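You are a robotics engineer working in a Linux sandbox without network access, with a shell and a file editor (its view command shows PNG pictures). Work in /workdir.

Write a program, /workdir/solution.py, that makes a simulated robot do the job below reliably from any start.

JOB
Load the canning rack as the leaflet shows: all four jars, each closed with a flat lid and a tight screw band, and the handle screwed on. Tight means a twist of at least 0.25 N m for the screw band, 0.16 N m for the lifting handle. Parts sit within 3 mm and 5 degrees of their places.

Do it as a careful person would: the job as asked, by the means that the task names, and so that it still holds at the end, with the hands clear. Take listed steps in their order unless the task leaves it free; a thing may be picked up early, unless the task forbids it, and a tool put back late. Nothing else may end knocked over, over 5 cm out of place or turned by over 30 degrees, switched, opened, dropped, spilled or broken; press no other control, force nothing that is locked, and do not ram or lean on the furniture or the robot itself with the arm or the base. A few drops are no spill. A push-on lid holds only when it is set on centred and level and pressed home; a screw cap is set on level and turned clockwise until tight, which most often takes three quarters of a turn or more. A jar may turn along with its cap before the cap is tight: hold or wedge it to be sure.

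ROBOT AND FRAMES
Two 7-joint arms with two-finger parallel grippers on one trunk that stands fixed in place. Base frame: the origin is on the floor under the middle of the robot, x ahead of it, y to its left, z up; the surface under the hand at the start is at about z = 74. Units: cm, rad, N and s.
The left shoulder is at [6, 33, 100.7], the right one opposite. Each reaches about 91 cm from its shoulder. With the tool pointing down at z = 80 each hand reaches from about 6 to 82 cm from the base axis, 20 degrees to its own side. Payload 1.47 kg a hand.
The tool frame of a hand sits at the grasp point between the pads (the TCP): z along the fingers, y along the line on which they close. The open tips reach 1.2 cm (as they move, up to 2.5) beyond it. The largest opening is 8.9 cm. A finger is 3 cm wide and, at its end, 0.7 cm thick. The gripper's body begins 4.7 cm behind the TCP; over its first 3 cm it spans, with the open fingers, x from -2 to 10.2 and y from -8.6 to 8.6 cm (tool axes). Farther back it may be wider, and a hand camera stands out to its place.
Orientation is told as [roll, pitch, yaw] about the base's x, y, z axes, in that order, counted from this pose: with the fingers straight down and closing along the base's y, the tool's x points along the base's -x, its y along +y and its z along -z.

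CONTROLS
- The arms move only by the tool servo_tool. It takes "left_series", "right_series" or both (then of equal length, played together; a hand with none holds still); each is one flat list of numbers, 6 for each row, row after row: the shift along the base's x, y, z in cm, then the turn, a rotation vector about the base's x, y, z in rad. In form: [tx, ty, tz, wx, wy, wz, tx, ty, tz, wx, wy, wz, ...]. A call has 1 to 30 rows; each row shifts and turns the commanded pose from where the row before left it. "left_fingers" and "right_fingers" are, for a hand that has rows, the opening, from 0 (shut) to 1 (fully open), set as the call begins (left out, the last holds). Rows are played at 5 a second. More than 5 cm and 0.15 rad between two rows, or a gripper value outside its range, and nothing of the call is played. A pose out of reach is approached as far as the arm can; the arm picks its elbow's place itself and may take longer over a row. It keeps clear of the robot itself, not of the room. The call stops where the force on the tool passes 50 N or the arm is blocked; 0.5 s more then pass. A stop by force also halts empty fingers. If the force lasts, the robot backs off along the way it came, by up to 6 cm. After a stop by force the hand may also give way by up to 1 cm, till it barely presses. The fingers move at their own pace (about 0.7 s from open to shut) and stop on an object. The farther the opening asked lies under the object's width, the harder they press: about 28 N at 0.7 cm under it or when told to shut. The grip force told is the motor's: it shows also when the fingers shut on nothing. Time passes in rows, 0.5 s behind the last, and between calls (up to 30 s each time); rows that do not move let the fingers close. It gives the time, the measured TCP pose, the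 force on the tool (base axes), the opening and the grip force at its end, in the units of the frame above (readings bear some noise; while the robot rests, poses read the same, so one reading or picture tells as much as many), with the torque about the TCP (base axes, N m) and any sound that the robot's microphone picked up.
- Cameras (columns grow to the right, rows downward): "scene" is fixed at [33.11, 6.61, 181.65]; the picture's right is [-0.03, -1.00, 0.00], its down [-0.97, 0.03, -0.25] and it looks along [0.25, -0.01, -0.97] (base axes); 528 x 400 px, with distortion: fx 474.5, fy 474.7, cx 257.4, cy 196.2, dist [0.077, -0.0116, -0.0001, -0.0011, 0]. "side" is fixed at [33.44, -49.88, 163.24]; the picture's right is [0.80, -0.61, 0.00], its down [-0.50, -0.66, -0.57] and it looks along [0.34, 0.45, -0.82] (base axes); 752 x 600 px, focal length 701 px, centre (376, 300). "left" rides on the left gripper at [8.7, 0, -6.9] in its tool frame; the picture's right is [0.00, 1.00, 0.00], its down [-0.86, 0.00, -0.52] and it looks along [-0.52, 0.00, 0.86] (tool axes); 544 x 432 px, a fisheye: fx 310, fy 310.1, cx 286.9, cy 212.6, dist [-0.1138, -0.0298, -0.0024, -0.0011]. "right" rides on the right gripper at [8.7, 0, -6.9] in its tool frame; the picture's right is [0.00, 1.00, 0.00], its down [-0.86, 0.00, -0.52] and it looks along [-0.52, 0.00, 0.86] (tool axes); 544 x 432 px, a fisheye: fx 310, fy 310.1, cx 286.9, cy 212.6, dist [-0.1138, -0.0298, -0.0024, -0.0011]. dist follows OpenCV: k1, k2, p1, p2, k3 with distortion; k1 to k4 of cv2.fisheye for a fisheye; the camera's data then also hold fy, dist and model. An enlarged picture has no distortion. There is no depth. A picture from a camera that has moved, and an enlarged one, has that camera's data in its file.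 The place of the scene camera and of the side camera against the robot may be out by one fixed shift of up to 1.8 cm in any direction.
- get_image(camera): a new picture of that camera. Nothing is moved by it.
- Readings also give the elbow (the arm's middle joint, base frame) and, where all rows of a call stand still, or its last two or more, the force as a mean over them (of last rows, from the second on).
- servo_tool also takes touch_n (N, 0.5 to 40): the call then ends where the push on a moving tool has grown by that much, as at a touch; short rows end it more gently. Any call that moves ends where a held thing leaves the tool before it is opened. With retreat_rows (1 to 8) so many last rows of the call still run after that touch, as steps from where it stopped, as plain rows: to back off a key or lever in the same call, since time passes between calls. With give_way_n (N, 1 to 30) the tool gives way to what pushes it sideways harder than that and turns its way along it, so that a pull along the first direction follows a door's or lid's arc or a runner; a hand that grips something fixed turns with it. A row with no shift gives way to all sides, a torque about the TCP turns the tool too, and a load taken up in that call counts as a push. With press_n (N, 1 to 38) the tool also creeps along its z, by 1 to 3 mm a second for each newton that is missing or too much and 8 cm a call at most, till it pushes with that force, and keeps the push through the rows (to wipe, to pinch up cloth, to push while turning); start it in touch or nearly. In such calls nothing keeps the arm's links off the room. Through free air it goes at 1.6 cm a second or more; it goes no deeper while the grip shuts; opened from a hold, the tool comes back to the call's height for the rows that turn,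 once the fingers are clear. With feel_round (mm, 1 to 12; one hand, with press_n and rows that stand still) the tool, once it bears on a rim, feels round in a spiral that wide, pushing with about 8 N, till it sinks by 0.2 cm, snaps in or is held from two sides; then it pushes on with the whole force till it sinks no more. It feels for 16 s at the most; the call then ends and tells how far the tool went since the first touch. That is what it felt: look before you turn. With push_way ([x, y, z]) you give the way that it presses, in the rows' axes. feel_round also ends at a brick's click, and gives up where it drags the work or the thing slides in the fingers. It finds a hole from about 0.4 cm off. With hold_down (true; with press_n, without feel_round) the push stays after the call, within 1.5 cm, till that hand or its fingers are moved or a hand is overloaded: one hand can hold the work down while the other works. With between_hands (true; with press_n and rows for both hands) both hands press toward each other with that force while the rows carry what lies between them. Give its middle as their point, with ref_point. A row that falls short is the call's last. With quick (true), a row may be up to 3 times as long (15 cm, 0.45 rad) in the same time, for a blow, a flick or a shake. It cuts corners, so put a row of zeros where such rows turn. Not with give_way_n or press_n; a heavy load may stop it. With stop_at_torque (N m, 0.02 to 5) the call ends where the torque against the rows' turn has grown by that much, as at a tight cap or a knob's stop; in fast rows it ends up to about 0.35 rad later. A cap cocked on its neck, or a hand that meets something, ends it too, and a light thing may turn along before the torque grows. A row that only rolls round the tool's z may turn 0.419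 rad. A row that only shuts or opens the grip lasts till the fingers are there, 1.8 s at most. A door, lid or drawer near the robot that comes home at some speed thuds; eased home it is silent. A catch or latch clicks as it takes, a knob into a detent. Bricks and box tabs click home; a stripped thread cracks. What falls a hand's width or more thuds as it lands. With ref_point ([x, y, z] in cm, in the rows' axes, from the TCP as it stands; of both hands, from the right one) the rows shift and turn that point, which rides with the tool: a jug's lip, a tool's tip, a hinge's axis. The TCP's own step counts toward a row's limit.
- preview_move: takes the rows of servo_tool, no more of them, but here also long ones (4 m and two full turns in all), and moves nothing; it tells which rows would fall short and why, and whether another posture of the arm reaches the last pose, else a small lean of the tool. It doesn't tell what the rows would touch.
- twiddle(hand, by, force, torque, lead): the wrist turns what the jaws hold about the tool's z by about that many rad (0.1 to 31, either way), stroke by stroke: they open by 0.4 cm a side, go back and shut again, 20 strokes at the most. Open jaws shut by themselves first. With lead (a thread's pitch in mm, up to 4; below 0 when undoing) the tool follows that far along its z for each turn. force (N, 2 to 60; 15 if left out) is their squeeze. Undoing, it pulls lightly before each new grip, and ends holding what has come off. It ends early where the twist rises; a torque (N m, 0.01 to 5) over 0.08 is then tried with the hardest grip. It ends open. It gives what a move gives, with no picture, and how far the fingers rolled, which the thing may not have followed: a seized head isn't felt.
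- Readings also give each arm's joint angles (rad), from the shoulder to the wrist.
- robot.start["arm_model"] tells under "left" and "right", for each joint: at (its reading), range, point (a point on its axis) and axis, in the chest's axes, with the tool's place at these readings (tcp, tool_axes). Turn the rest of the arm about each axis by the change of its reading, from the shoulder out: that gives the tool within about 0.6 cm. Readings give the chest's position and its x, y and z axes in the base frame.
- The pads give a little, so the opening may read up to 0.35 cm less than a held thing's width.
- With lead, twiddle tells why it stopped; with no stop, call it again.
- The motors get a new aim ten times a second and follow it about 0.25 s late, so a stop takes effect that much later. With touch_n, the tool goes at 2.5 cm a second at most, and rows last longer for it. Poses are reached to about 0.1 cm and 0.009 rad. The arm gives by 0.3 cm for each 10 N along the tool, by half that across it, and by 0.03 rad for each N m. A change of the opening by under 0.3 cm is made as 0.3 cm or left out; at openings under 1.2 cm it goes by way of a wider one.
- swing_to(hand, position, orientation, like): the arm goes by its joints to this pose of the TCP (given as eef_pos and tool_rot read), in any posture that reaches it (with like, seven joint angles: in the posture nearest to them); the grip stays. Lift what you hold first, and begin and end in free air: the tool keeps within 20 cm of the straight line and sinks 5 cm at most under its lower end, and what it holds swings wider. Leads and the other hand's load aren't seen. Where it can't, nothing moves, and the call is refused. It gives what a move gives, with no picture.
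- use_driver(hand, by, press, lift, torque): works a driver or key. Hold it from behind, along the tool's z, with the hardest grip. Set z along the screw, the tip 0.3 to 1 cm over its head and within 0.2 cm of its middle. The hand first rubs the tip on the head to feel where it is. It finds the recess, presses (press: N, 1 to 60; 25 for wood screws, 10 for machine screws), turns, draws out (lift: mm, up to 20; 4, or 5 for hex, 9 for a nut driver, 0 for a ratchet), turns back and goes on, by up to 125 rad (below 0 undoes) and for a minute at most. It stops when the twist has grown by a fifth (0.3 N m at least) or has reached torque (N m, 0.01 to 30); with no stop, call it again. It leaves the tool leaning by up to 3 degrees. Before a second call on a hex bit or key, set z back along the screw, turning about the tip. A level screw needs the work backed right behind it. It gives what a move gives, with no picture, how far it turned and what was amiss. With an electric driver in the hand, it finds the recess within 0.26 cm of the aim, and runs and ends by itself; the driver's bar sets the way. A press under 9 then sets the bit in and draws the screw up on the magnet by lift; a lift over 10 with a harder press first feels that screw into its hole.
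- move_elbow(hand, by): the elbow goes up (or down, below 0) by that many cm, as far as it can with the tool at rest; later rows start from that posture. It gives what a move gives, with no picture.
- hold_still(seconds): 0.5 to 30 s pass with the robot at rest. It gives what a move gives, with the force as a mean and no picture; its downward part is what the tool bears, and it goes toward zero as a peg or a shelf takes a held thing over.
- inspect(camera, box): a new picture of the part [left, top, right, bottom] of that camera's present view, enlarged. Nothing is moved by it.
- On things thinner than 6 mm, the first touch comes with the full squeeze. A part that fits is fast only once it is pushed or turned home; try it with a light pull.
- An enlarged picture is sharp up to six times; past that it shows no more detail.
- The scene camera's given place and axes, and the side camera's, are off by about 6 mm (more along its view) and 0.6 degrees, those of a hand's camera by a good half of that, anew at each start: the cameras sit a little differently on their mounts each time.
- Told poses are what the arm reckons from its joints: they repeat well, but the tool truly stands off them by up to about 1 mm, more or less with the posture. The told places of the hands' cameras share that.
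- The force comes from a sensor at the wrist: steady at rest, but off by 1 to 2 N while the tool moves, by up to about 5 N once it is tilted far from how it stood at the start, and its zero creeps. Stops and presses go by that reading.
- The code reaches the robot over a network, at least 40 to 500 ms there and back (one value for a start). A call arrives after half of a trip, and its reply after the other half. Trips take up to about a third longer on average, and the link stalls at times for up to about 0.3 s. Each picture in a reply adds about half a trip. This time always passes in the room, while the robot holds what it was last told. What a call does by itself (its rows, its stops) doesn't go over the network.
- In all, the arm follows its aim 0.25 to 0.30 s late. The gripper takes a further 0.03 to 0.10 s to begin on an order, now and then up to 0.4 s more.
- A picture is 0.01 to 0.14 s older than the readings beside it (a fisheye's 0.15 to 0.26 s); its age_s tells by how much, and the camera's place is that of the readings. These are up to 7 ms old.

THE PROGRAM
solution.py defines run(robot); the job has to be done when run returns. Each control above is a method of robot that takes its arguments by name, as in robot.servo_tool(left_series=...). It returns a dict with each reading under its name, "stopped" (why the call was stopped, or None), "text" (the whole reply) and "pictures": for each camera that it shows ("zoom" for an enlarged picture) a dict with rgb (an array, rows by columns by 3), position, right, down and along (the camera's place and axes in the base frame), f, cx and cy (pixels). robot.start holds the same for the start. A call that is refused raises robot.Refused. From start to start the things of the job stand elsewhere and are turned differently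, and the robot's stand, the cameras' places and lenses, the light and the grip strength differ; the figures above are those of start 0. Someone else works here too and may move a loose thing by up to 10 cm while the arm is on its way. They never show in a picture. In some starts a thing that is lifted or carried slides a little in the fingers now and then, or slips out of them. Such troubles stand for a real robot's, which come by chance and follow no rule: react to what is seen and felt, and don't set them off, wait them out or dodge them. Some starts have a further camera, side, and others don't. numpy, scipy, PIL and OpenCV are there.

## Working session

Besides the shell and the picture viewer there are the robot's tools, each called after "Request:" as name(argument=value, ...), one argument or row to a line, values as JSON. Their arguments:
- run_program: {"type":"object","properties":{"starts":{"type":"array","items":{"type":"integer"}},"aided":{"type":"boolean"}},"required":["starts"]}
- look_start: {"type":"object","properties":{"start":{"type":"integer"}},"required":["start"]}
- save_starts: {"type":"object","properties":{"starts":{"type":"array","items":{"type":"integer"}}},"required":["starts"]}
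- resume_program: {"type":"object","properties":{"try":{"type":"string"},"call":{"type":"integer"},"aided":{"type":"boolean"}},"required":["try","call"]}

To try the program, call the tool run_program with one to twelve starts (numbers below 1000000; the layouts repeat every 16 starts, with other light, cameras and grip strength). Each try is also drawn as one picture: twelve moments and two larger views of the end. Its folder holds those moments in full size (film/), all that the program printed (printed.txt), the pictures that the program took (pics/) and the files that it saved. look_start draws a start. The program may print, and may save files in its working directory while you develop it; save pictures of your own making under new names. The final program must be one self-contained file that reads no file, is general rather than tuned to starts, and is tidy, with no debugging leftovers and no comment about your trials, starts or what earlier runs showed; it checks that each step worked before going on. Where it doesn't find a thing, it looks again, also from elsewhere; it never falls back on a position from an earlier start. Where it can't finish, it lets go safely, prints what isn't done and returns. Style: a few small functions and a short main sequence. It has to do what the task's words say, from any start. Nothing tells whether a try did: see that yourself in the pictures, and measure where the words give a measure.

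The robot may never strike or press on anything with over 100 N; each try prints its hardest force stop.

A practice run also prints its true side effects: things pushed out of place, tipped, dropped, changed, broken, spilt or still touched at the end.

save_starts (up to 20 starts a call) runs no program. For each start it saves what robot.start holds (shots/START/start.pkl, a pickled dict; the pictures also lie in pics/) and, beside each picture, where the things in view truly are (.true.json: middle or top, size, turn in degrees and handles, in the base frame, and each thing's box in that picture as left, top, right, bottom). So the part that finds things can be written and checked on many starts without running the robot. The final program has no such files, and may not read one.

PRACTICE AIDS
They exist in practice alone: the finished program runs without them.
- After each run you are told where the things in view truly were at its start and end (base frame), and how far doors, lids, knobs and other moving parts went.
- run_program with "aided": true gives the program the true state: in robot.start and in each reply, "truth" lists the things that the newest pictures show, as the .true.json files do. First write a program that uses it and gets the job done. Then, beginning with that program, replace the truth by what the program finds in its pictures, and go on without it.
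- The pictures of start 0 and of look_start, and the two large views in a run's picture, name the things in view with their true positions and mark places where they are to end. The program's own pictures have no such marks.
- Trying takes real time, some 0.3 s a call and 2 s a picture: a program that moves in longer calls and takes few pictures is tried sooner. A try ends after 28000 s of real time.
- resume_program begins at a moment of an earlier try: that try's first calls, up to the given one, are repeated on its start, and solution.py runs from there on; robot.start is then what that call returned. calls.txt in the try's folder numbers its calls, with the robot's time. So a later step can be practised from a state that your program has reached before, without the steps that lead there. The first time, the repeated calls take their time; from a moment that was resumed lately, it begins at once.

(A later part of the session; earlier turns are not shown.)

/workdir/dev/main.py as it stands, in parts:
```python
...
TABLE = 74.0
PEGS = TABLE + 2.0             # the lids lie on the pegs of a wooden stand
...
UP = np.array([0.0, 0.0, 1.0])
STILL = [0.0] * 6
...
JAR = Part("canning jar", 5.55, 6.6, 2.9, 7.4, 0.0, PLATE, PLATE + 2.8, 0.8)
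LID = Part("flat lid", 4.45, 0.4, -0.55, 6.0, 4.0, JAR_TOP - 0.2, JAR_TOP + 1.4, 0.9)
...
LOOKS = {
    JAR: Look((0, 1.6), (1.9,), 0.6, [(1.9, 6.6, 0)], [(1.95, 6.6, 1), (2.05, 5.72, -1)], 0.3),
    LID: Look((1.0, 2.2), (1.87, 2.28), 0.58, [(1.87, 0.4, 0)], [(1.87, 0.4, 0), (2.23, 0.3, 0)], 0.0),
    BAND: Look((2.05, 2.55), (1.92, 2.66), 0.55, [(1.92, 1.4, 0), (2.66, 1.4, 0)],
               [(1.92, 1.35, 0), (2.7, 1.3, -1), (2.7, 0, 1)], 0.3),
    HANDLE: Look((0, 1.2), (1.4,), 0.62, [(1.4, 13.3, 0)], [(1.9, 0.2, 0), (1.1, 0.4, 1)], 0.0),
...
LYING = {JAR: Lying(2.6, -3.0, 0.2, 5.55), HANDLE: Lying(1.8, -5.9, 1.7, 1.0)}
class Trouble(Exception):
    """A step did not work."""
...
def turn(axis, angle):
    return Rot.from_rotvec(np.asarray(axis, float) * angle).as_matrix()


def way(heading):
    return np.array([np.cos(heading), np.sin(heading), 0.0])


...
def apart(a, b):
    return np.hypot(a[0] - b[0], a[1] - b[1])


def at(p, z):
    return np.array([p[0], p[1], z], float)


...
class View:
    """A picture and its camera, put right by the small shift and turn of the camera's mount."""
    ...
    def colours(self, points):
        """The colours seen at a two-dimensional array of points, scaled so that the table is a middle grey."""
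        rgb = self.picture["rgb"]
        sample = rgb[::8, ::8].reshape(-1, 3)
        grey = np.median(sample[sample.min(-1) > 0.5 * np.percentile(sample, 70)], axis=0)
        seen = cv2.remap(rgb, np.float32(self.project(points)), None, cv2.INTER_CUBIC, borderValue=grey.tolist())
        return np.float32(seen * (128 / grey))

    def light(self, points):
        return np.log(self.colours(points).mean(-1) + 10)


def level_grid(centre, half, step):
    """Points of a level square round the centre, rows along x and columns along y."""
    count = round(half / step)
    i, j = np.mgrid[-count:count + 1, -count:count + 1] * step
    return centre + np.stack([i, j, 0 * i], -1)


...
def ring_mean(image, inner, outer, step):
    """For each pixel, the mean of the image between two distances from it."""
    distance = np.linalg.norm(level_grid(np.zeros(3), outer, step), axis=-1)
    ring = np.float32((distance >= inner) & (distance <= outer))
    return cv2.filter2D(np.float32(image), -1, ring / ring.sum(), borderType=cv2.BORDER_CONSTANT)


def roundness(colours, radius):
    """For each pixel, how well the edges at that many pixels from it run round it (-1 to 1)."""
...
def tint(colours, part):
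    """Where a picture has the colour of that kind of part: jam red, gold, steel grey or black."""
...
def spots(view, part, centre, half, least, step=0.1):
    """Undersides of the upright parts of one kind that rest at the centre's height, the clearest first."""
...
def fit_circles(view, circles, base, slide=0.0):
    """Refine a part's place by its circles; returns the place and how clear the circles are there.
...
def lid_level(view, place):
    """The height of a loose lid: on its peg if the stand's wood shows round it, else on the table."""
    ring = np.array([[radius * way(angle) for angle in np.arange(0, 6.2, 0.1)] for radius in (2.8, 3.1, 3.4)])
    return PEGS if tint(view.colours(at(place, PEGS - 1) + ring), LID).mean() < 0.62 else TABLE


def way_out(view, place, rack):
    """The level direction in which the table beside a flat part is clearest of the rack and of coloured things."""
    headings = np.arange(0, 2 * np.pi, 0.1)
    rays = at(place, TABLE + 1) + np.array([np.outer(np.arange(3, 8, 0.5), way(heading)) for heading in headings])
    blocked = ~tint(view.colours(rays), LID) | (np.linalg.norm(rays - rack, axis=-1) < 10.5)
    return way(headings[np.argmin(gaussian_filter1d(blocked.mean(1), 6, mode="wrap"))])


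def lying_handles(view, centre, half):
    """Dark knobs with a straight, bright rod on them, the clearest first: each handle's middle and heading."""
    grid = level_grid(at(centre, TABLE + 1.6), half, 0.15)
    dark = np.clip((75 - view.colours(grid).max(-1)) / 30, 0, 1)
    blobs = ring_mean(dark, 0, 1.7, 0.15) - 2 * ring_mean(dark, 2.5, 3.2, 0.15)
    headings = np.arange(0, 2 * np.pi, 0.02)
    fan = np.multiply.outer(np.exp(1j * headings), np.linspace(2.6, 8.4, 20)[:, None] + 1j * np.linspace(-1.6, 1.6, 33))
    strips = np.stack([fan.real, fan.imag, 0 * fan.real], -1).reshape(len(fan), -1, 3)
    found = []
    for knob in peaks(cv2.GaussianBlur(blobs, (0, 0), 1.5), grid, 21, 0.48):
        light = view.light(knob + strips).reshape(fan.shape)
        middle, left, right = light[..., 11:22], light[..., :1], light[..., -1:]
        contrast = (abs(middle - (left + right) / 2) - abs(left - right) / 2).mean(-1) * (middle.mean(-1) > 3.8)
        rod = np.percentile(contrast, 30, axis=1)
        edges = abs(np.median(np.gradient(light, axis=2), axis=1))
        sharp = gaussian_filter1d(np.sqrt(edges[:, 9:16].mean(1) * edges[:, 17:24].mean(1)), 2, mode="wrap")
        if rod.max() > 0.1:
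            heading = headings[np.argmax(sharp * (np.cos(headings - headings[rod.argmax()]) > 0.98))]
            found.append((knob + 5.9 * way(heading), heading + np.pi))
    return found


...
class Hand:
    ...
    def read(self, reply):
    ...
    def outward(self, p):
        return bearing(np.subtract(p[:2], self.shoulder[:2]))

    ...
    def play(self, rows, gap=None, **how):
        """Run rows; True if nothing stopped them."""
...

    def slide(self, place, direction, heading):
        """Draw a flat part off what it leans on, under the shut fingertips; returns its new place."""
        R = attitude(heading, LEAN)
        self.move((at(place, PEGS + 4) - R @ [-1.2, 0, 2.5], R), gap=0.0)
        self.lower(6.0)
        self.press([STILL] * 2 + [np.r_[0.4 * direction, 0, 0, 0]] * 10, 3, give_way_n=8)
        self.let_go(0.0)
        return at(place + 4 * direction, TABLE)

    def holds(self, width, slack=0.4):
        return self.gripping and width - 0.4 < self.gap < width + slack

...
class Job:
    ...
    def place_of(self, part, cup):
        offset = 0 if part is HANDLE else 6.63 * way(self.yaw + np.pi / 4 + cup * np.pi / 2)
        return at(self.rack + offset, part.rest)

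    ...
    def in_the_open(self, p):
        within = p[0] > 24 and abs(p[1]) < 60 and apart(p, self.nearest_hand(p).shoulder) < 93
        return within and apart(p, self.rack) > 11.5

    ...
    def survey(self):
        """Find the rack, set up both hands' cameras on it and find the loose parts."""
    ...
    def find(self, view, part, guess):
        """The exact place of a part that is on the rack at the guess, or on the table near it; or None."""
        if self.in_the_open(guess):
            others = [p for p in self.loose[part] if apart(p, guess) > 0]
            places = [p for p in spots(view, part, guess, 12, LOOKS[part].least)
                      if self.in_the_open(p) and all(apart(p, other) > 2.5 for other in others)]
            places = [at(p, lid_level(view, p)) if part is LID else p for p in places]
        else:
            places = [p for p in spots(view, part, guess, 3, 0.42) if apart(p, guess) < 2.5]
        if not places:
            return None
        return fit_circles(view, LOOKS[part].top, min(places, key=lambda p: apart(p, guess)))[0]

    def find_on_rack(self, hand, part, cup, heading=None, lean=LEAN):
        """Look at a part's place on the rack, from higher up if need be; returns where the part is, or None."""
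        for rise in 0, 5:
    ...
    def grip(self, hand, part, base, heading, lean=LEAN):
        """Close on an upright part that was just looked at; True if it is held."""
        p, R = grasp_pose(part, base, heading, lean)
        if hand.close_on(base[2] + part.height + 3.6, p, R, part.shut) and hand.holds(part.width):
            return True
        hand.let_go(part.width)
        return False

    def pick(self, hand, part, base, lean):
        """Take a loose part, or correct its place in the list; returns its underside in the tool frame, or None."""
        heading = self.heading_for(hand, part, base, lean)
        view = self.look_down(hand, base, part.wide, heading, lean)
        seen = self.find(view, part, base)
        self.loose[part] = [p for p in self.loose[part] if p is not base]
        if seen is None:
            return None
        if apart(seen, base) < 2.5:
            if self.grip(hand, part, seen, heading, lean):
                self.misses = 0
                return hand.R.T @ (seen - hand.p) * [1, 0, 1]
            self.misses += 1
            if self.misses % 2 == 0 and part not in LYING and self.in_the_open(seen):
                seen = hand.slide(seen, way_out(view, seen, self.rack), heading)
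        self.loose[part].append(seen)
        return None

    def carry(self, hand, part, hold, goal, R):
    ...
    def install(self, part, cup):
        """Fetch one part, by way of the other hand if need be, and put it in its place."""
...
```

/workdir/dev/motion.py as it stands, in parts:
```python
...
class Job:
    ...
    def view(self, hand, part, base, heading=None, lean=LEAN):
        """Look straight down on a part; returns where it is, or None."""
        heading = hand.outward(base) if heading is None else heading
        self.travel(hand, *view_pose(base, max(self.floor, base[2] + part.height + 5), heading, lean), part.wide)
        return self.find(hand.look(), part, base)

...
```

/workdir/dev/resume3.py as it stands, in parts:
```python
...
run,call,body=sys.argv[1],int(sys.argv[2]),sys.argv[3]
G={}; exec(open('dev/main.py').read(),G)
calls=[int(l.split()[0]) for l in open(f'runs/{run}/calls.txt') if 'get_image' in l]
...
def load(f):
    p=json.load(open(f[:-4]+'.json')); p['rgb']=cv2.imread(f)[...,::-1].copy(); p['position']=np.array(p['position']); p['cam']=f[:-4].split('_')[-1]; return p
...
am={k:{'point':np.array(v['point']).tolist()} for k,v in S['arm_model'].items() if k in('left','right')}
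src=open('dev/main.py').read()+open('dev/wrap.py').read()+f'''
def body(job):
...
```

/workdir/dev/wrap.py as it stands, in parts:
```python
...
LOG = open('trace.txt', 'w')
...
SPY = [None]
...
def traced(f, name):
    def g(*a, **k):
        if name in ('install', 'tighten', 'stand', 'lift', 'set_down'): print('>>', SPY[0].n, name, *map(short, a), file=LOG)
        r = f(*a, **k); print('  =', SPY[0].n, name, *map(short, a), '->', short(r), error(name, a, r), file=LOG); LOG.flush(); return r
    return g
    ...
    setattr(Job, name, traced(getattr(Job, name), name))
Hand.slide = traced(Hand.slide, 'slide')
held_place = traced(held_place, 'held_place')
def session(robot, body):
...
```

View /workdir/v/a.png

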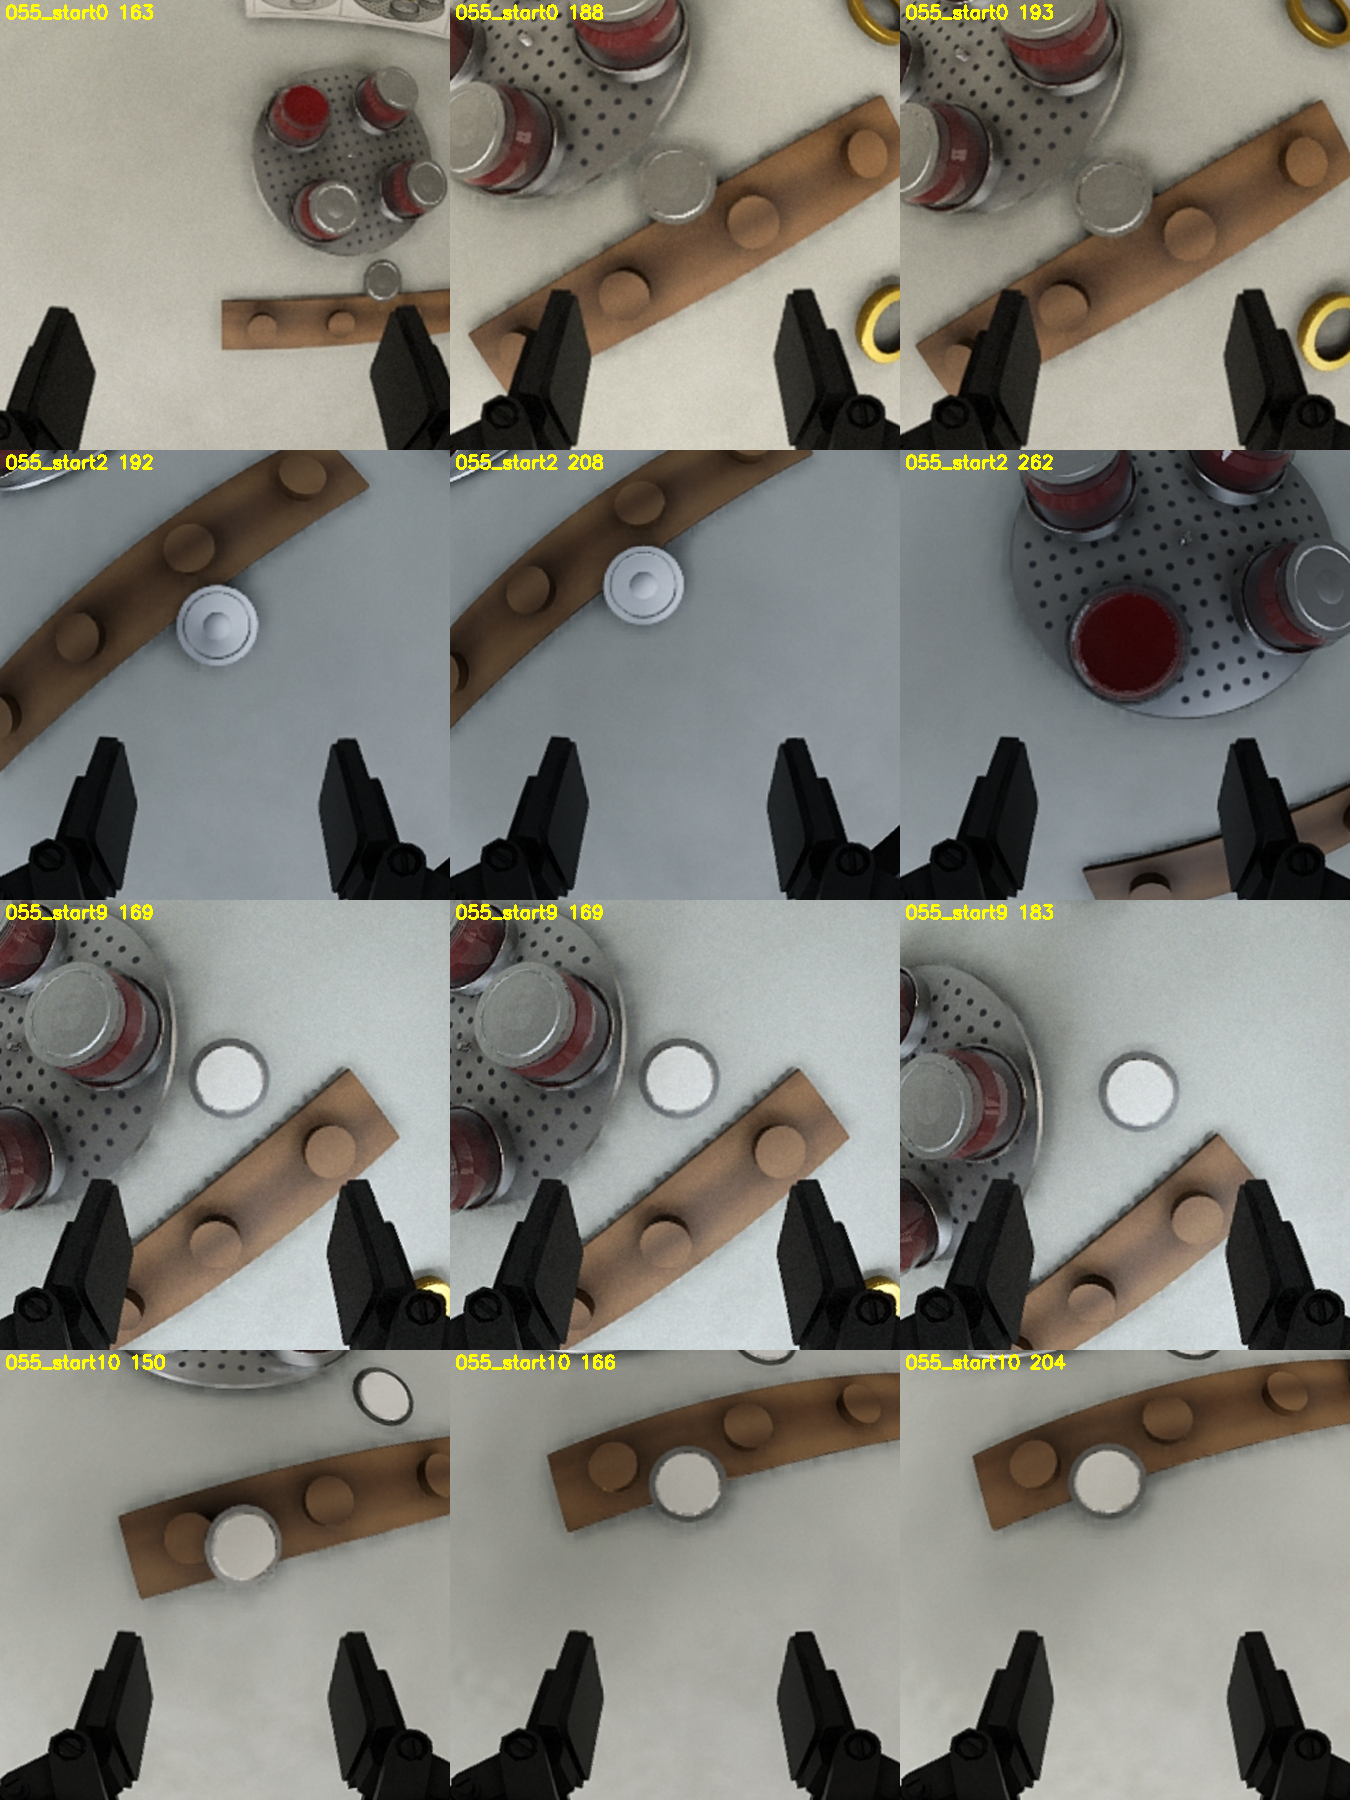

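```bash
cd /workdir && cat > dev/lidscore.py <<'E'
import sys,pickle,glob,cv2,numpy as np
sys.path.insert(0,'dev')
from main import *
np.set_printoptions(precision=2,suppress=True)
rows=[]
for run in sys.argv[1:]:
  for f in sorted(glob.glob(f'runs/{run}/log.pkl')):
    for q in pickle.load(open(f,'rb')):
        if q['cam'] not in('left','right') or not q['truth']: continue
        q=dict(q,rgb=cv2.imdecode(q['rgb'],1)); v=View(q,q['mount'][0])
        if v.position[2]>103: continue
        for t in q['truth']:
            c=np.array(t['centre'])
            if t['name']=='flat lid' and c[2]<77 and apart(c,v.position)<2.5:
                out=[]
                for z in (PEGS,TABLE):
                    step=0.1;grid=level_grid(at(c,z+0.4),9,step);col=v.colours(grid)
                    share=ring_mean(tint(col,LID),1,2.2,step)
                    e=np.mean([roundness(col,r/step) for r in (1.87,2.28)],axis=0)+np.minimum(share-.85,0)
                    d=np.linalg.norm(grid-c,axis=-1)
                    out+=[e[d<3][:].max()]
                pl=fit_circles(v,LOOKS[LID].top,at(c,c[2]-0.2))[0]
                ring=np.array([[pl+0.3*UP+r*way(a) for a in np.arange(0,6.2,.1)] for r in (1.4,2.05)])
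                l=np.median(v.light(ring),axis=1)
                rows.append((f.split('/')[1],q['n'],c[2],t['tilt'],*np.round(out,2),round(float(l[0]-l[1]),2)))
import collections
odd=[r for r in rows if r[2]<76.1]
for r in odd: print(*r)
peg=np.array([r[4:] for r in rows if r[2]>=76.1]); print(len(peg),peg.min(0),peg.max(0))
E
python3 dev/lidscore.py '055_*' '054_*' '04[0-6]_*' 2>&1 | tail -90
```

```text
055_start0 146 74.5 11 0.59 0.63 0.01
055_start0 152 74.5 11 0.54 0.55 0.02
055_start0 161 74.5 11 0.57 0.64 -0.0
055_start0 165 74.5 11 0.59 0.71 0.01
055_start0 188 74.5 12 0.43 0.46 0.02
055_start0 193 74.5 12 0.47 0.5 0.02
055_start0 202 74.5 12 0.52 0.59 0.0
055_start0 206 74.5 12 0.55 0.6 0.01
055_start10 150 75.6 159 0.66 0.8 0.51
055_start10 156 74.8 180 0.71 0.81 0.49
055_start10 168 74.8 180 0.68 0.82 0.57
055_start10 174 74.8 180 0.68 0.76 0.59
055_start10 188 74.8 180 0.65 0.81 0.51
055_start10 194 74.8 180 0.63 0.79 0.53
055_start10 206 74.8 180 0.65 0.77 0.49
055_start10 212 74.8 180 0.67 0.77 0.56
055_start12 169 74.2 0 0.68 0.67 0.01
055_start12 186 74.2 0 0.7 0.7 0.03
055_start12 202 74.2 0 0.71 0.68 0.03
055_start2 192 74.5 10 0.69 0.84 -0.04
055_start2 198 74.5 11 0.71 0.83 -0.03
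055_start2 210 74.5 12 0.73 0.81 -0.03
055_start2 216 74.6 12 0.73 0.83 -0.02
055_start2 228 74.5 12 0.71 0.81 -0.04
055_start2 234 74.5 11 0.71 0.82 -0.05
055_start2 246 74.5 11 0.71 0.83 -0.04
055_start2 252 74.4 6 0.65 0.76 -0.03
055_start2 287 74.2 180 0.75 0.94 0.65
055_start2 293 74.2 180 0.77 0.93 0.62
055_start5 150 74.2 0 0.77 0.76 -0.2
055_start5 169 74.2 0 0.62 0.69 -0.28
055_start6 222 74.4 6 0.63 0.74 0.04
055_start8 188 74.2 0 0.69 0.8 0.03
055_start8 205 74.2 0 0.68 0.79 0.02
055_start9 169 74.2 180 0.7 0.95 0.68
055_start9 174 74.2 180 0.69 0.94 0.61
055_start9 206 74.2 180 0.81 0.97 0.67
055_start9 235 74.2 180 0.81 0.97 0.72
054_start0 110 74.2 0 0.72 0.76 -0.01
054_start1 100 74.2 180 0.71 0.93 0.79
054_start3 112 74.4 6 0.72 0.75 0.01
105 [ 0.69  0.65 -0.1 ] [0.85 0.94 0.06]
```

```bash
cd /workdir && cat > dev/lidheight.py <<'E'
import sys,pickle,glob,cv2,numpy as np
sys.path.insert(0,'dev')
from main import *
np.set_printoptions(precision=2,suppress=True)
rows=[]
for run in sys.argv[1:]:
  for f in sorted(glob.glob(f'runs/{run}/log.pkl')):
    for q in pickle.load(open(f,'rb')):
        if q['cam'] not in('left','right') or not q['truth']: continue
        q=dict(q,rgb=cv2.imdecode(q['rgb'],1)); v=View(q,q['mount'][0])
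        if v.position[2]>103: continue
        for t in q['truth']:
            c=np.array(t['centre'])
            if t['name']=='flat lid' and c[2]<77 and apart(c,v.position)<2.5 and t['tilt']<90:
                out=[]
                for circ in ([(1.87,.4,0)],[(1.87,.4,0),(2.23,.3,0)],[(2.25,.3,0)]):
                    fits=[fit_circles(v,circ,at(c,z),1.0) for z in (TABLE,PEGS)]
                    p,w=max(fits,key=lambda f:f[1])
                    out+=[p[2]-(c[2]-.2)]
                rows.append((f.split('/')[1],q['n'],c[2],t['tilt'],*np.round(out,2), lid_level(v,c)))
odd=[r for r in rows if r[2]<76.1]
for r in odd: print(*r)
peg=np.array([r[4:] for r in rows if r[2]>=76.1]); print(len(peg),peg.mean(0),peg.std(0),peg.min(0),peg.max(0))
E
python3 dev/lidheight.py '055_*' '054_*' '04[0-6]_*' '03[0-9]_*' 2>&1 | tail -60
```

```text
031_start13 206 74.2 0 1.18 -0.2 -0.2 74.0
031_start13 213 74.2 0 0.05 -1.02 -0.94 74.0
031_start14 92 75.6 26 0.18 -2.05 -3.31 76.0
031_start14 98 74.8 0 0.28 -1.07 -2.14 74.0
031_start14 103 74.8 0 0.24 -1.08 -2.05 74.0
031_start14 108 74.8 0 0.2 -1.08 -2.01 74.0
031_start14 113 74.8 0 -0.32 -1.08 -2.02 74.0
031_start14 118 74.8 0 1.55 -1.13 -2.17 74.0
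031_start14 123 74.8 0 0.21 -1.09 -2.02 74.0
031_start14 128 74.8 0 1.63 -1.16 -2.21 74.0
031_start14 133 74.8 0 1.65 -1.09 -2.15 74.0
031_start14 138 74.8 0 1.61 -0.85 -2.01 74.0
031_start14 143 74.8 0 1.7 -0.55 -1.13 74.0
031_start14 159 74.8 0 1.9 -0.65 -1.09 74.0
031_start14 164 74.8 0 1.87 -0.73 -1.76 76.0
031_start5 94 74.6 12 2.4 0.42 0.21 76.0
031_start5 100 74.6 14 3.53 0.37 0.19 76.0
031_start5 106 74.6 14 2.79 0.49 0.27 76.0
031_start5 112 74.6 14 2.7 0.47 0.25 76.0
031_start5 118 74.6 14 2.85 0.43 0.2 76.0
031_start5 147 74.6 14 2.67 0.43 0.2 76.0
031_start5 153 74.6 14 2.7 0.45 0.25 76.0
031_start5 155 74.2 0 3.0 0.44 0.28 74.0
031_start5 182 74.6 14 2.6 0.35 -0.1 76.0
031_start5 188 74.6 13 2.32 0.32 0.09 76.0
031_start5 194 74.6 12 2.51 0.51 0.15 76.0
031_start5 199 74.6 13 2.58 0.4 -0.08 76.0
031_start5 204 74.6 13 2.77 0.42 -0.01 76.0
031_start5 209 74.5 11 2.6 0.41 0.16 74.0
031_start5 215 74.4 6 2.77 -0.51 -0.87 74.0
031_start5 221 74.4 6 2.81 -0.54 -0.9 74.0
031_start5 227 74.4 6 1.78 -0.38 -0.7 74.0
031_start5 232 74.4 6 1.87 -0.44 -0.76 74.0
031_start5 237 74.4 6 1.96 -0.42 -0.79 74.0
031_start5 242 74.4 6 2.88 -0.41 -0.77 74.0
031_start5 247 74.4 6 2.92 -0.43 -0.76 74.0
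031_start8 93 74.6 13 1.59 0.3 0.22 76.0
031_start8 99 74.6 13 1.51 0.35 0.27 76.0
031_start8 105 74.6 13 1.68 0.4 0.32 76.0
031_start8 111 74.6 13 1.57 0.38 0.29 76.0
031_start8 117 74.6 13 1.64 0.4 0.33 76.0
031_start8 123 74.6 13 1.53 0.39 0.3 76.0
031_start8 129 74.6 13 1.68 0.38 0.27 76.0
031_start8 135 74.6 13 1.51 0.35 0.28 76.0
031_start8 141 74.6 13 1.63 0.38 0.3 76.0
031_start8 147 74.6 13 1.59 0.31 0.26 76.0
031_start8 153 74.6 13 1.59 0.39 0.3 76.0
031_start8 159 74.6 13 1.56 0.35 0.26 76.0
031_start8 165 74.6 13 1.56 0.42 0.31 76.0
033_start64 133 74.2 0 -0.11 -0.65 -1.19 74.0
033_start64 151 74.2 0 -0.15 -0.59 -1.05 74.0
033_start64 169 74.2 0 -0.24 0.45 0.41 74.0
033_start64 187 74.2 0 0.55 -0.68 0.47 74.0
033_start64 205 74.2 0 -0.14 -0.51 -0.96 74.0
033_start64 223 74.2 0 0.4 0.45 0.43 74.0
033_start64 241 74.2 0 -0.26 0.48 0.44 74.0
033_start64 259 74.2 0 -0.16 0.47 -1.78 74.0
033_start64 277 74.2 0 0.52 0.47 0.42 74.0
033_start64 295 74.2 0 -0.21 0.46 0.44 74.0
260 [-0.03  0.4   0.12 76.  ] [0.54 0.27 0.82 0.  ] [-1.49 -0.77 -3.8  76.  ] [ 1.5   0.7   0.64 76.  ]
```

```bash
cd /workdir && cp dev/main.py dev/main_055.py && python3 - <<'E'
s=open('dev/main.py').read()
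def rep(old,new):
    global s
    assert s.count(old)==1,(s.count(old),old)
    s=s.replace(old,new)
a=s.index('def way_out('); b=s.index('def lying_handles(')
s=s[:a]+'''def upside_down(view, place):
    """True if the lid there shows its white lining inside a darker rim."""
    rings = np.array([[radius * way(angle) for angle in np.arange(0, 6.2, 0.1)] for radius in (1.4, 2.05)])
    lining, rim = np.median(view.light(place + 0.3 * UP + rings), axis=1)
    return lining > rim + 0.3


def clear_heading(view, place, rack, outward):
    """The heading near outward at which both fingers come down beside a flat part on the bare table."""
    headings = outward + np.linspace(-1.3, 1.3, 27)
    tips = np.array([[ahead, side * far, 0.8] for ahead in (-1, 0, 1) for side in (1, -1) for far in (2.9, 3.4, 3.9)])
    beside = at(place, TABLE) + np.array([tips @ turn(UP, heading).T for heading in headings])
    blocked = ~tint(view.colours(beside), LID) | (np.linalg.norm(beside - rack, axis=-1) < 10.4)
    return headings[np.argmin(gaussian_filter1d(blocked.mean(1), 2) + 0.02 * abs(headings - outward))]


'''+s[b:]
a=s.index('    def slide(self'); b=s.index('    def holds(self')
s=s[:a]+s[b:]
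rep('''        if self.in_the_open(guess):
            others = [p for p in self.loose[part] if apart(p, guess) > 0]
            places = [p for p in spots(view, part, guess, 12, LOOKS[part].least)
                      if self.in_the_open(p) and all(apart(p, other) > 2.5 for other in others)]
            places = [at(p, lid_level(view, p)) if part is LID else p for p in places]
        else:
            places = [p for p in spots(view, part, guess, 3, 0.42) if apart(p, guess) < 2.5]
''','''        places = [p for p in spots(view, part, guess, 3, 0.42) if apart(p, guess) < 2.5]
        if self.in_the_open(guess):
            others = [p for p in self.loose[part] if apart(p, guess) > 0]
            places = [p for p in spots(view, part, guess, 12, LOOKS[part].least) + places * (part is LID)
                      if self.in_the_open(p) and all(apart(p, other) > 2.5 for other in others)]
            places = [at(p, lid_level(view, p)) if part is LID else p for p in places]
''')
rep('''        if apart(seen, base) < 2.5:
            if self.grip(hand, part, seen, heading, lean):
                self.misses = 0
                return hand.R.T @ (seen - hand.p) * [1, 0, 1]
            self.misses += 1
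            if self.misses % 2 == 0 and part not in LYING and self.in_the_open(seen):
                seen = hand.slide(seen, way_out(view, seen, self.rack), heading)
''','''        if apart(seen, base) < 2.5:
            if part is LID and upside_down(view, seen):
                raise Trouble("a flat lid lies upside down")
            if self.misses % 2 and part not in LYING and self.in_the_open(seen):      # it may lean on something
                seen, heading = at(seen, TABLE), clear_heading(view, seen, self.rack, hand.outward(seen))
            if self.grip(hand, part, seen, heading, lean):
                self.misses = 0
                return hand.R.T @ (seen - hand.p) * [1, 0, 1]
            self.misses += 1
''')
open('dev/main.py','w').write(s)
w=open('dev/wrap.py').read().replace("Hand.slide = traced(Hand.slide, 'slide')\n","clear_heading = traced(clear_heading, 'clear_heading')\n")
open('dev/wrap.py','w').write(w)
E
awk 'length>120' dev/main.py
cat > dev/x8.py <<'E'

import random
def body(job):
    rnd = random.Random(int(abs(job.hands[0].p[0]) * 100) + 13); armed = [None]; play = Hand.play
    def cut(hand, rows, gap=None, **how):
        kind = armed[0]
        if kind and hand.gripping and len(rows) > 4 and not how and gap is None:
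            k = min(rnd.choice([1, 2, 3, 3, 4, 4]), len(rows) - 2); armed[0] = None
            play(hand, rows[:k]); p = hand.p
            play(hand, [np.array([rnd.choice([-1, 1]) * rnd.uniform(1.5, 3.5), rnd.uniform(-3, 3), 0, 0, 0, 0]), STILL])
            play(hand, [STILL] * 2, gap=8.9)
            hand.stopped = 'dropped'; job.robot.hold_still(seconds=2); job.robot.get_image(camera=hand.name)
            print('>>', SPY[0].n, 'DROP', kind.name, k, p, [(t['centre'], t['tilt']) for t in SPY[0].truth if t['name'] == kind.name and (t['tilt'] or t['centre'][2] not in (77.3, 78.2, 76.2, 81.5))], file=LOG)
            return False
        return play(hand, rows, gap, **how)
    Hand.play = cut
    job.survey()
    jars = np.mean(job.loose[JAR], axis=0)
    cups = sorted(range(4), key=lambda cup: -apart(job.place_of(JAR, cup), jars))
    for i, cup in enumerate(cups):
        job.install(JAR, cup)
    for i, cup in enumerate(cups):
        armed[0] = LID if i in (1, 3) else None
        job.install(LID, cup)
def run(robot): session(robot, body)
E
cat dev/main.py dev/wrap.py dev/x8.py > solution.py; python3 -m py_compile solution.py && echo ok
```

```text
ok
```

Request:
run_program(
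  starts=[1,3,4,7,11,13],
  aided=true,
)

```text
start 1: the program ran to its end; ended at 308 s after 163 calls; force stops 0; side effects: none; picture: runs/056_start1/film.png
truly, at the start (base frame, cm): canning rack middle [71.7, -4.6, 75.4], turned 100.0 degrees; canning jar middle [60.3, 12.9, 77.3], turned -52.0 degrees; flat lid middle [51.5, 3.6, 76.2], turned -95.0 degrees; canning jar middle [72.8, 34.1, 77.3], turned -32.0 degrees; flat lid middle [50.8, -4.4, 76.2], turned -95.0 degrees; canning jar middle [60.9, 25.0, 77.3], turned 80.0 degrees; flat lid middle [50.0, -12.3, 76.2], turned -95.0 degrees; canning jar middle [81.0, 12.5, 77.3], turned 159.0 degrees; flat lid middle [49.3, -20.3, 76.2], turned -95.0 degrees; screw band middle [61.6, -25.6, 74.7], turned 8.0 degrees; screw band middle [60.9, -36.5, 74.7], turned -91.0 degrees; screw band middle [76.2, -25.4, 74.7], turned 98.0 degrees; screw band middle [78.9, -38.1, 74.7], turned -98.0 degrees; lifting handle middle [63.9, -41.7, 75.7], turned 55.0 degrees; lid stand middle [50.4, -8.4, 75.0], turned -95.0 degrees
truly, at the end (base frame, cm): canning rack middle [72.0, -4.7, 75.4], turned 100.0 degrees; canning jar middle [68.1, -10.2, 78.2], turned -74.0 degrees; flat lid middle [77.6, -8.5, 81.5], turned -117.0 degrees; canning jar middle [76.0, 0.6, 78.2], turned -58.0 degrees; flat lid middle [75.9, 0.6, 81.5], turned -60.0 degrees; canning jar middle [66.7, -0.9, 78.2], turned 58.0 degrees; flat lid middle [68.1, -10.2, 81.5], turned -98.0 degrees; canning jar middle [77.6, -8.5, 78.2], turned 145.0 degrees; flat lid middle [66.7, -0.9, 81.5], turned -84.0 degrees; screw band middle [61.6, -25.6, 74.7], turned 8.0 degrees; screw band middle [60.9, -36.5, 74.7], turned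 -91.0 degrees; screw band middle [76.2, -25.4, 74.7], turned 98.0 degrees; screw band middle [78.9, -38.1, 74.7], turned -98.0 degrees; lifting handle middle [63.9, -41.7, 75.7], turned 55.0 degrees
DONE 160

start 3: the program ran to its end; ended at 226 s after 129 calls; force stops 0; side effects: none; picture: runs/056_start3/film.png
truly, at the start (base frame, cm): canning rack middle [67.7, 5.4, 75.4], turned 4.0 degrees; canning jar middle [37.5, -6.3, 77.3], turned -167.0 degrees; flat lid middle [48.3, 12.1, 76.2], turned -90.0 degrees; canning jar middle [69.1, 23.8, 77.3], turned -21.0 degrees; flat lid middle [48.3, 4.1, 76.2], turned -90.0 degrees; canning jar middle [80.8, 27.8, 77.3], turned -42.0 degrees; flat lid middle [48.3, -3.9, 76.2], turned -90.0 degrees; canning jar middle [56.8, 21.3, 77.3], turned 169.0 degrees; flat lid middle [48.3, -11.9, 76.2], turned -90.0 degrees; screw band middle [90.3, -35.4, 74.7], turned 18.0 degrees; screw band middle [51.8, -21.3, 74.7], turned 97.0 degrees; screw band middle [71.9, -18.2, 74.7], turned 98.0 degrees; screw band middle [74.4, -26.7, 74.7], turned 70.0 degrees; lifting handle middle [59.4, -38.7, 75.7], turned 3.0 degrees; lid stand middle [48.3, 0.1, 75.0], turned -90.0 degrees
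truly, at the end (base frame, cm): canning rack middle [67.7, 5.4, 75.4], turned 4.0 degrees; canning jar middle [62.8, 9.7, 78.2], turned -139.0 degrees; flat lid middle [63.5, 0.4, 81.5], turned -96.0 degrees; canning jar middle [72.8, 1.0, 78.2], turned -38.0 degrees; flat lid middle [72.8, 1.0, 81.5], turned -82.0 degrees; canning jar middle [72.0, 10.4, 78.2], turned -57.0 degrees; flat lid middle [45.4, -2.4, 75.0], turned -93.0 degrees; canning jar middle [63.5, 0.4, 78.2], turned 152.0 degrees; flat lid middle [72.1, 10.3, 81.5], turned -61.0 degrees; screw band middle [90.3, -35.4, 74.7], turned 18.0 degrees; screw band middle [51.8, -21.3, 74.7], turned 97.0 degrees; screw band middle [71.9, -18.2, 74.7], turned 98.0 degrees; screw band middle [74.4, -26.7, 74.7], turned 70.0 degrees; lifting handle middle [59.4, -38.7, 75.7], turned 3.0 degrees
FAILED 126 Trouble('a flat lid lies upside down')

start 4: the program ran to its end; ended at 240 s after 133 calls; force stops 0; side effects: none; picture: runs/056_start4/film.png
truly, at the start (base frame, cm): canning rack middle [73.3, -14.2, 75.4], turned -92.0 degrees; canning jar middle [73.2, 2.3, 77.3], turned 119.0 degrees; flat lid middle [51.7, 5.3, 76.2], turned -108.0 degrees; canning jar middle [61.5, 30.6, 77.3], turned 140.0 degrees; flat lid middle [49.2, -2.3, 76.2], turned -108.0 degrees; canning jar middle [63.5, 11.5, 77.3], turned 137.0 degrees; flat lid middle [46.7, -9.9, 76.2], turned -108.0 degrees; canning jar middle [46.0, 15.9, 77.3], turned 52.0 degrees; flat lid middle [44.2, -17.5, 76.2], turned -108.0 degrees; screw band middle [58.4, -46.5, 74.7], turned 15.0 degrees; screw band middle [64.1, -31.8, 74.7], turned -16.0 degrees; screw band middle [74.0, -29.9, 74.7], turned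 -85.0 degrees; screw band middle [89.7, -40.0, 74.7], turned 28.0 degrees; lifting handle middle [46.7, -35.9, 75.7], turned -46.0 degrees; lid stand middle [48.0, -6.1, 75.0], turned -108.0 degrees
truly, at the end (base frame, cm): canning rack middle [73.3, -14.2, 75.4], turned -92.0 degrees; canning jar middle [77.9, -19.0, 78.2], turned 107.0 degrees; flat lid middle [78.3, -9.6, 81.5], turned -129.0 degrees; canning jar middle [69.0, -9.4, 78.2], turned 109.0 degrees; flat lid middle [68.5, -18.6, 81.5], turned -133.0 degrees; canning jar middle [68.6, -18.6, 78.2], turned 112.0 degrees; flat lid middle [77.9, -19.0, 81.5], turned -128.0 degrees; canning jar middle [78.2, -9.6, 78.2], turned 19.0 degrees; flat lid middle [57.7, -14.9, 74.2], turned -91.0 degrees; screw band middle [58.4, -46.5, 74.7], turned 15.0 degrees; screw band middle [64.1, -31.8, 74.7], turned -16.0 degrees; screw band middle [74.0, -29.9, 74.7], turned -85.0 degrees; screw band middle [89.7, -40.0, 74.7], turned 28.0 degrees; lifting handle middle [46.7, -35.9, 75.7], turned -46.0 degrees
FAILED 130 Trouble('a flat lid lies upside down')

start 7: the program ran to its end; ended at 367 s after 227 calls; force stops 0; side effects: none; picture: runs/056_start7/film.png
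truly, at the start (base frame, cm): canning rack middle [70.9, 4.4, 75.4], turned 176.0 degrees; canning jar middle [42.0, 18.9, 77.3], turned -108.0 degrees; flat lid middle [55.0, 8.4, 76.2], turned -95.0 degrees; canning jar middle [78.0, 31.0, 77.3], turned -52.0 degrees; flat lid middle [54.3, 0.4, 76.2], turned -95.0 degrees; canning jar middle [54.8, 20.8, 77.3], turned -174.0 degrees; flat lid middle [53.6, -7.6, 76.2], turned -95.0 degrees; canning jar middle [65.8, 26.7, 77.3], turned 51.0 degrees; flat lid middle [52.8, -15.5, 76.2], turned -95.0 degrees; screw band middle [70.8, -27.8, 74.7], turned -154.0 degrees; screw band middle [55.5, -26.4, 74.7], turned 24.0 degrees; screw band middle [74.9, -16.3, 74.7], turned -102.0 degrees; screw band middle [91.2, -36.8, 74.7], turned 163.0 degrees; lifting handle middle [53.2, -39.1, 75.7], turned 40.0 degrees; lid stand middle [53.9, -3.6, 75.0], turned -95.0 degrees
truly, at the end (base frame, cm): canning rack middle [71.2, 4.2, 75.4], turned 174.0 degrees; canning jar middle [67.2, 9.3, 78.2], turned -108.0 degrees; flat lid middle [60.5, 4.9, 74.8], turned -90.0 degrees; canning jar middle [76.5, 8.2, 78.2], turned -70.0 degrees; flat lid middle [75.3, -0.9, 81.5], turned -104.0 degrees; canning jar middle [66.0, -0.1, 78.2], turned 171.0 degrees; flat lid middle [66.0, -0.1, 81.5], turned -85.0 degrees; canning jar middle [75.4, -0.9, 78.2], turned 29.0 degrees; flat lid middle [76.4, 8.3, 81.5], turned -69.0 degrees; screw band middle [70.8, -27.8, 74.7], turned -154.0 degrees; screw band middle [55.5, -26.4, 74.7], turned 24.0 degrees; screw band middle [74.9, -16.3, 74.7], turned -102.0 degrees; screw band middle [91.2, -36.8, 74.7], turned 163.0 degrees; lifting handle middle [53.5, -39.4, 75.6], turned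 -43.0 degrees
FAILED 224 Trouble('a flat lid could not be put in its place')

start 11: the program ran to its end; ended at 313 s after 203 calls; force stops 0; side effects: none; picture: runs/056_start11/film.png
truly, at the start (base frame, cm): canning rack middle [72.6, -9.9, 75.4], turned 122.0 degrees; canning jar middle [39.9, -6.4, 77.3], turned -171.0 degrees; flat lid middle [48.3, 3.9, 76.2], turned -89.0 degrees; canning jar middle [55.1, 13.8, 77.3], turned 161.0 degrees; flat lid middle [48.5, -4.1, 76.2], turned -89.0 degrees; canning jar middle [68.5, 13.3, 77.3], turned -168.0 degrees; flat lid middle [48.7, -12.1, 76.2], turned -89.0 degrees; canning jar middle [80.3, 12.8, 77.3], turned -125.0 degrees; flat lid middle [48.8, -20.1, 76.2], turned -89.0 degrees; screw band middle [61.8, -29.7, 74.7], turned -11.0 degrees; screw band middle [66.7, -37.7, 74.7], turned -165.0 degrees; screw band middle [73.7, -48.6, 74.7], turned 84.0 degrees; screw band middle [80.4, -36.8, 74.7], turned -2.0 degrees; lifting handle middle [39.8, -34.6, 75.7], turned 53.0 degrees; lid stand middle [48.6, -8.1, 75.0], turned -89.0 degrees
truly, at the end (base frame, cm): canning rack middle [72.6, -9.9, 75.4], turned 122.0 degrees; canning jar middle [66.3, -8.3, 78.2], turned 162.0 degrees; flat lid middle [74.1, -3.3, 81.5], turned -105.0 degrees; canning jar middle [74.2, -3.3, 78.2], turned 140.0 degrees; flat lid middle [71.2, -16.2, 81.5], turned -110.0 degrees; canning jar middle [71.2, -16.2, 78.2], turned 167.0 degrees; flat lid middle [79.2, -11.4, 81.5], turned -109.0 degrees; canning jar middle [79.1, -11.4, 78.2], turned -142.0 degrees; flat lid middle [66.2, -8.3, 81.5], turned -100.0 degrees; screw band middle [61.8, -29.7, 74.7], turned -11.0 degrees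; screw band middle [66.7, -37.7, 74.7], turned -165.0 degrees; screw band middle [73.7, -48.6, 74.7], turned 84.0 degrees; screw band middle [80.4, -36.8, 74.7], turned -2.0 degrees; lifting handle middle [39.8, -34.6, 75.7], turned 53.0 degrees
DONE 200

start 13: the program ran to its end; ended at 489 s after 245 calls; force stops 0; side effects: none; picture: runs/056_start13/film.png
truly, at the start (base frame, cm): canning rack middle [74.3, -11.8, 75.4], turned 72.0 degrees; canning jar middle [59.9, 27.7, 77.3], turned -69.0 degrees; flat lid middle [57.2, 2.3, 76.2], turned -90.0 degrees; canning jar middle [70.7, 19.5, 77.3], turned 40.0 degrees; flat lid middle [57.3, -5.7, 76.2], turned -90.0 degrees; canning jar middle [80.3, 13.0, 77.3], turned -13.0 degrees; flat lid middle [57.3, -13.7, 76.2], turned -90.0 degrees; canning jar middle [44.9, 8.5, 77.3], turned 59.0 degrees; flat lid middle [57.3, -21.7, 76.2], turned -90.0 degrees; screw band middle [50.0, -16.0, 74.7], turned 95.0 degrees; screw band middle [75.9, -36.3, 74.7], turned 23.0 degrees; screw band middle [61.9, -50.0, 74.7], turned -151.0 degrees; screw band middle [87.7, -36.0, 74.7], turned 77.0 degrees; lifting handle middle [54.1, -36.7, 75.7], turned -76.0 degrees; lid stand middle [57.3, -9.7, 75.0], turned -90.0 degrees
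truly, at the end (base frame, cm): canning rack middle [74.5, -11.7, 75.4], turned 72.0 degrees; canning jar middle [71.5, -5.9, 78.2], turned -90.0 degrees; flat lid middle [80.5, -8.6, 81.5], turned -106.0 degrees; canning jar middle [80.5, -8.6, 78.2], turned 18.0 degrees; flat lid middle [68.6, -14.9, 81.5], turned -116.0 degrees; canning jar middle [77.6, -17.5, 78.2], turned -33.0 degrees; flat lid middle [62.2, -7.6, 74.2], turned 115.0 degrees; canning jar middle [68.6, -14.9, 78.2], turned 28.0 degrees; flat lid middle [77.5, -17.5, 81.5], turned -119.0 degrees; screw band middle [50.0, -16.5, 74.7], turned 97.0 degrees; screw band middle [75.9, -36.3, 74.7], turned 23.0 degrees; screw band middle [61.9, -50.0, 74.7], turned -151.0 degrees; screw band middle [87.7, -36.0, 74.7], turned 77.0 degrees; lifting handle middle [54.1, -36.7, 75.7], turned -76.0 degrees
FAILED 242 Trouble('a flat lid could not be put in its place')
```

```bash
cd /workdir && for s in 1 3 4 7 11 13; do echo "== $s"; awk '/install LID/{f=1} f' runs/056_start$s/trace.txt | grep -E 'DROP|clear_heading|grip .* LID.*False|search|Trouble:' | sed -E 's/ +/ /g' | cut -c1-200; done; python3 - <<'E'
import pickle,cv2,numpy as np
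T=[]
for run in ('056_start7','056_start13','056_start11'):
    L=pickle.load(open(f'runs/{run}/log.pkl','rb'))
    L=[q for q in L if q['cam'] in('left','right')]
    for q in (L[-9],L[-4],L[-1]):
        im=cv2.imdecode(q['rgb'],1)[...,::-1].copy()
        im=im[40:380,110:450]
        im=cv2.resize(im,(400,400),interpolation=cv2.INTER_CUBIC)
        cv2.putText(im,f"{run} {q['n']}",(5,18),0,.6,(0,255,255),2);T.append(im)
cv2.imwrite('v/a.png',np.vstack([np.hstack(T[i:i+3]) for i in range(0,9,3)]))
E
```

```text
== 1
== 3
== 4
== 7
== 11
== 13
```

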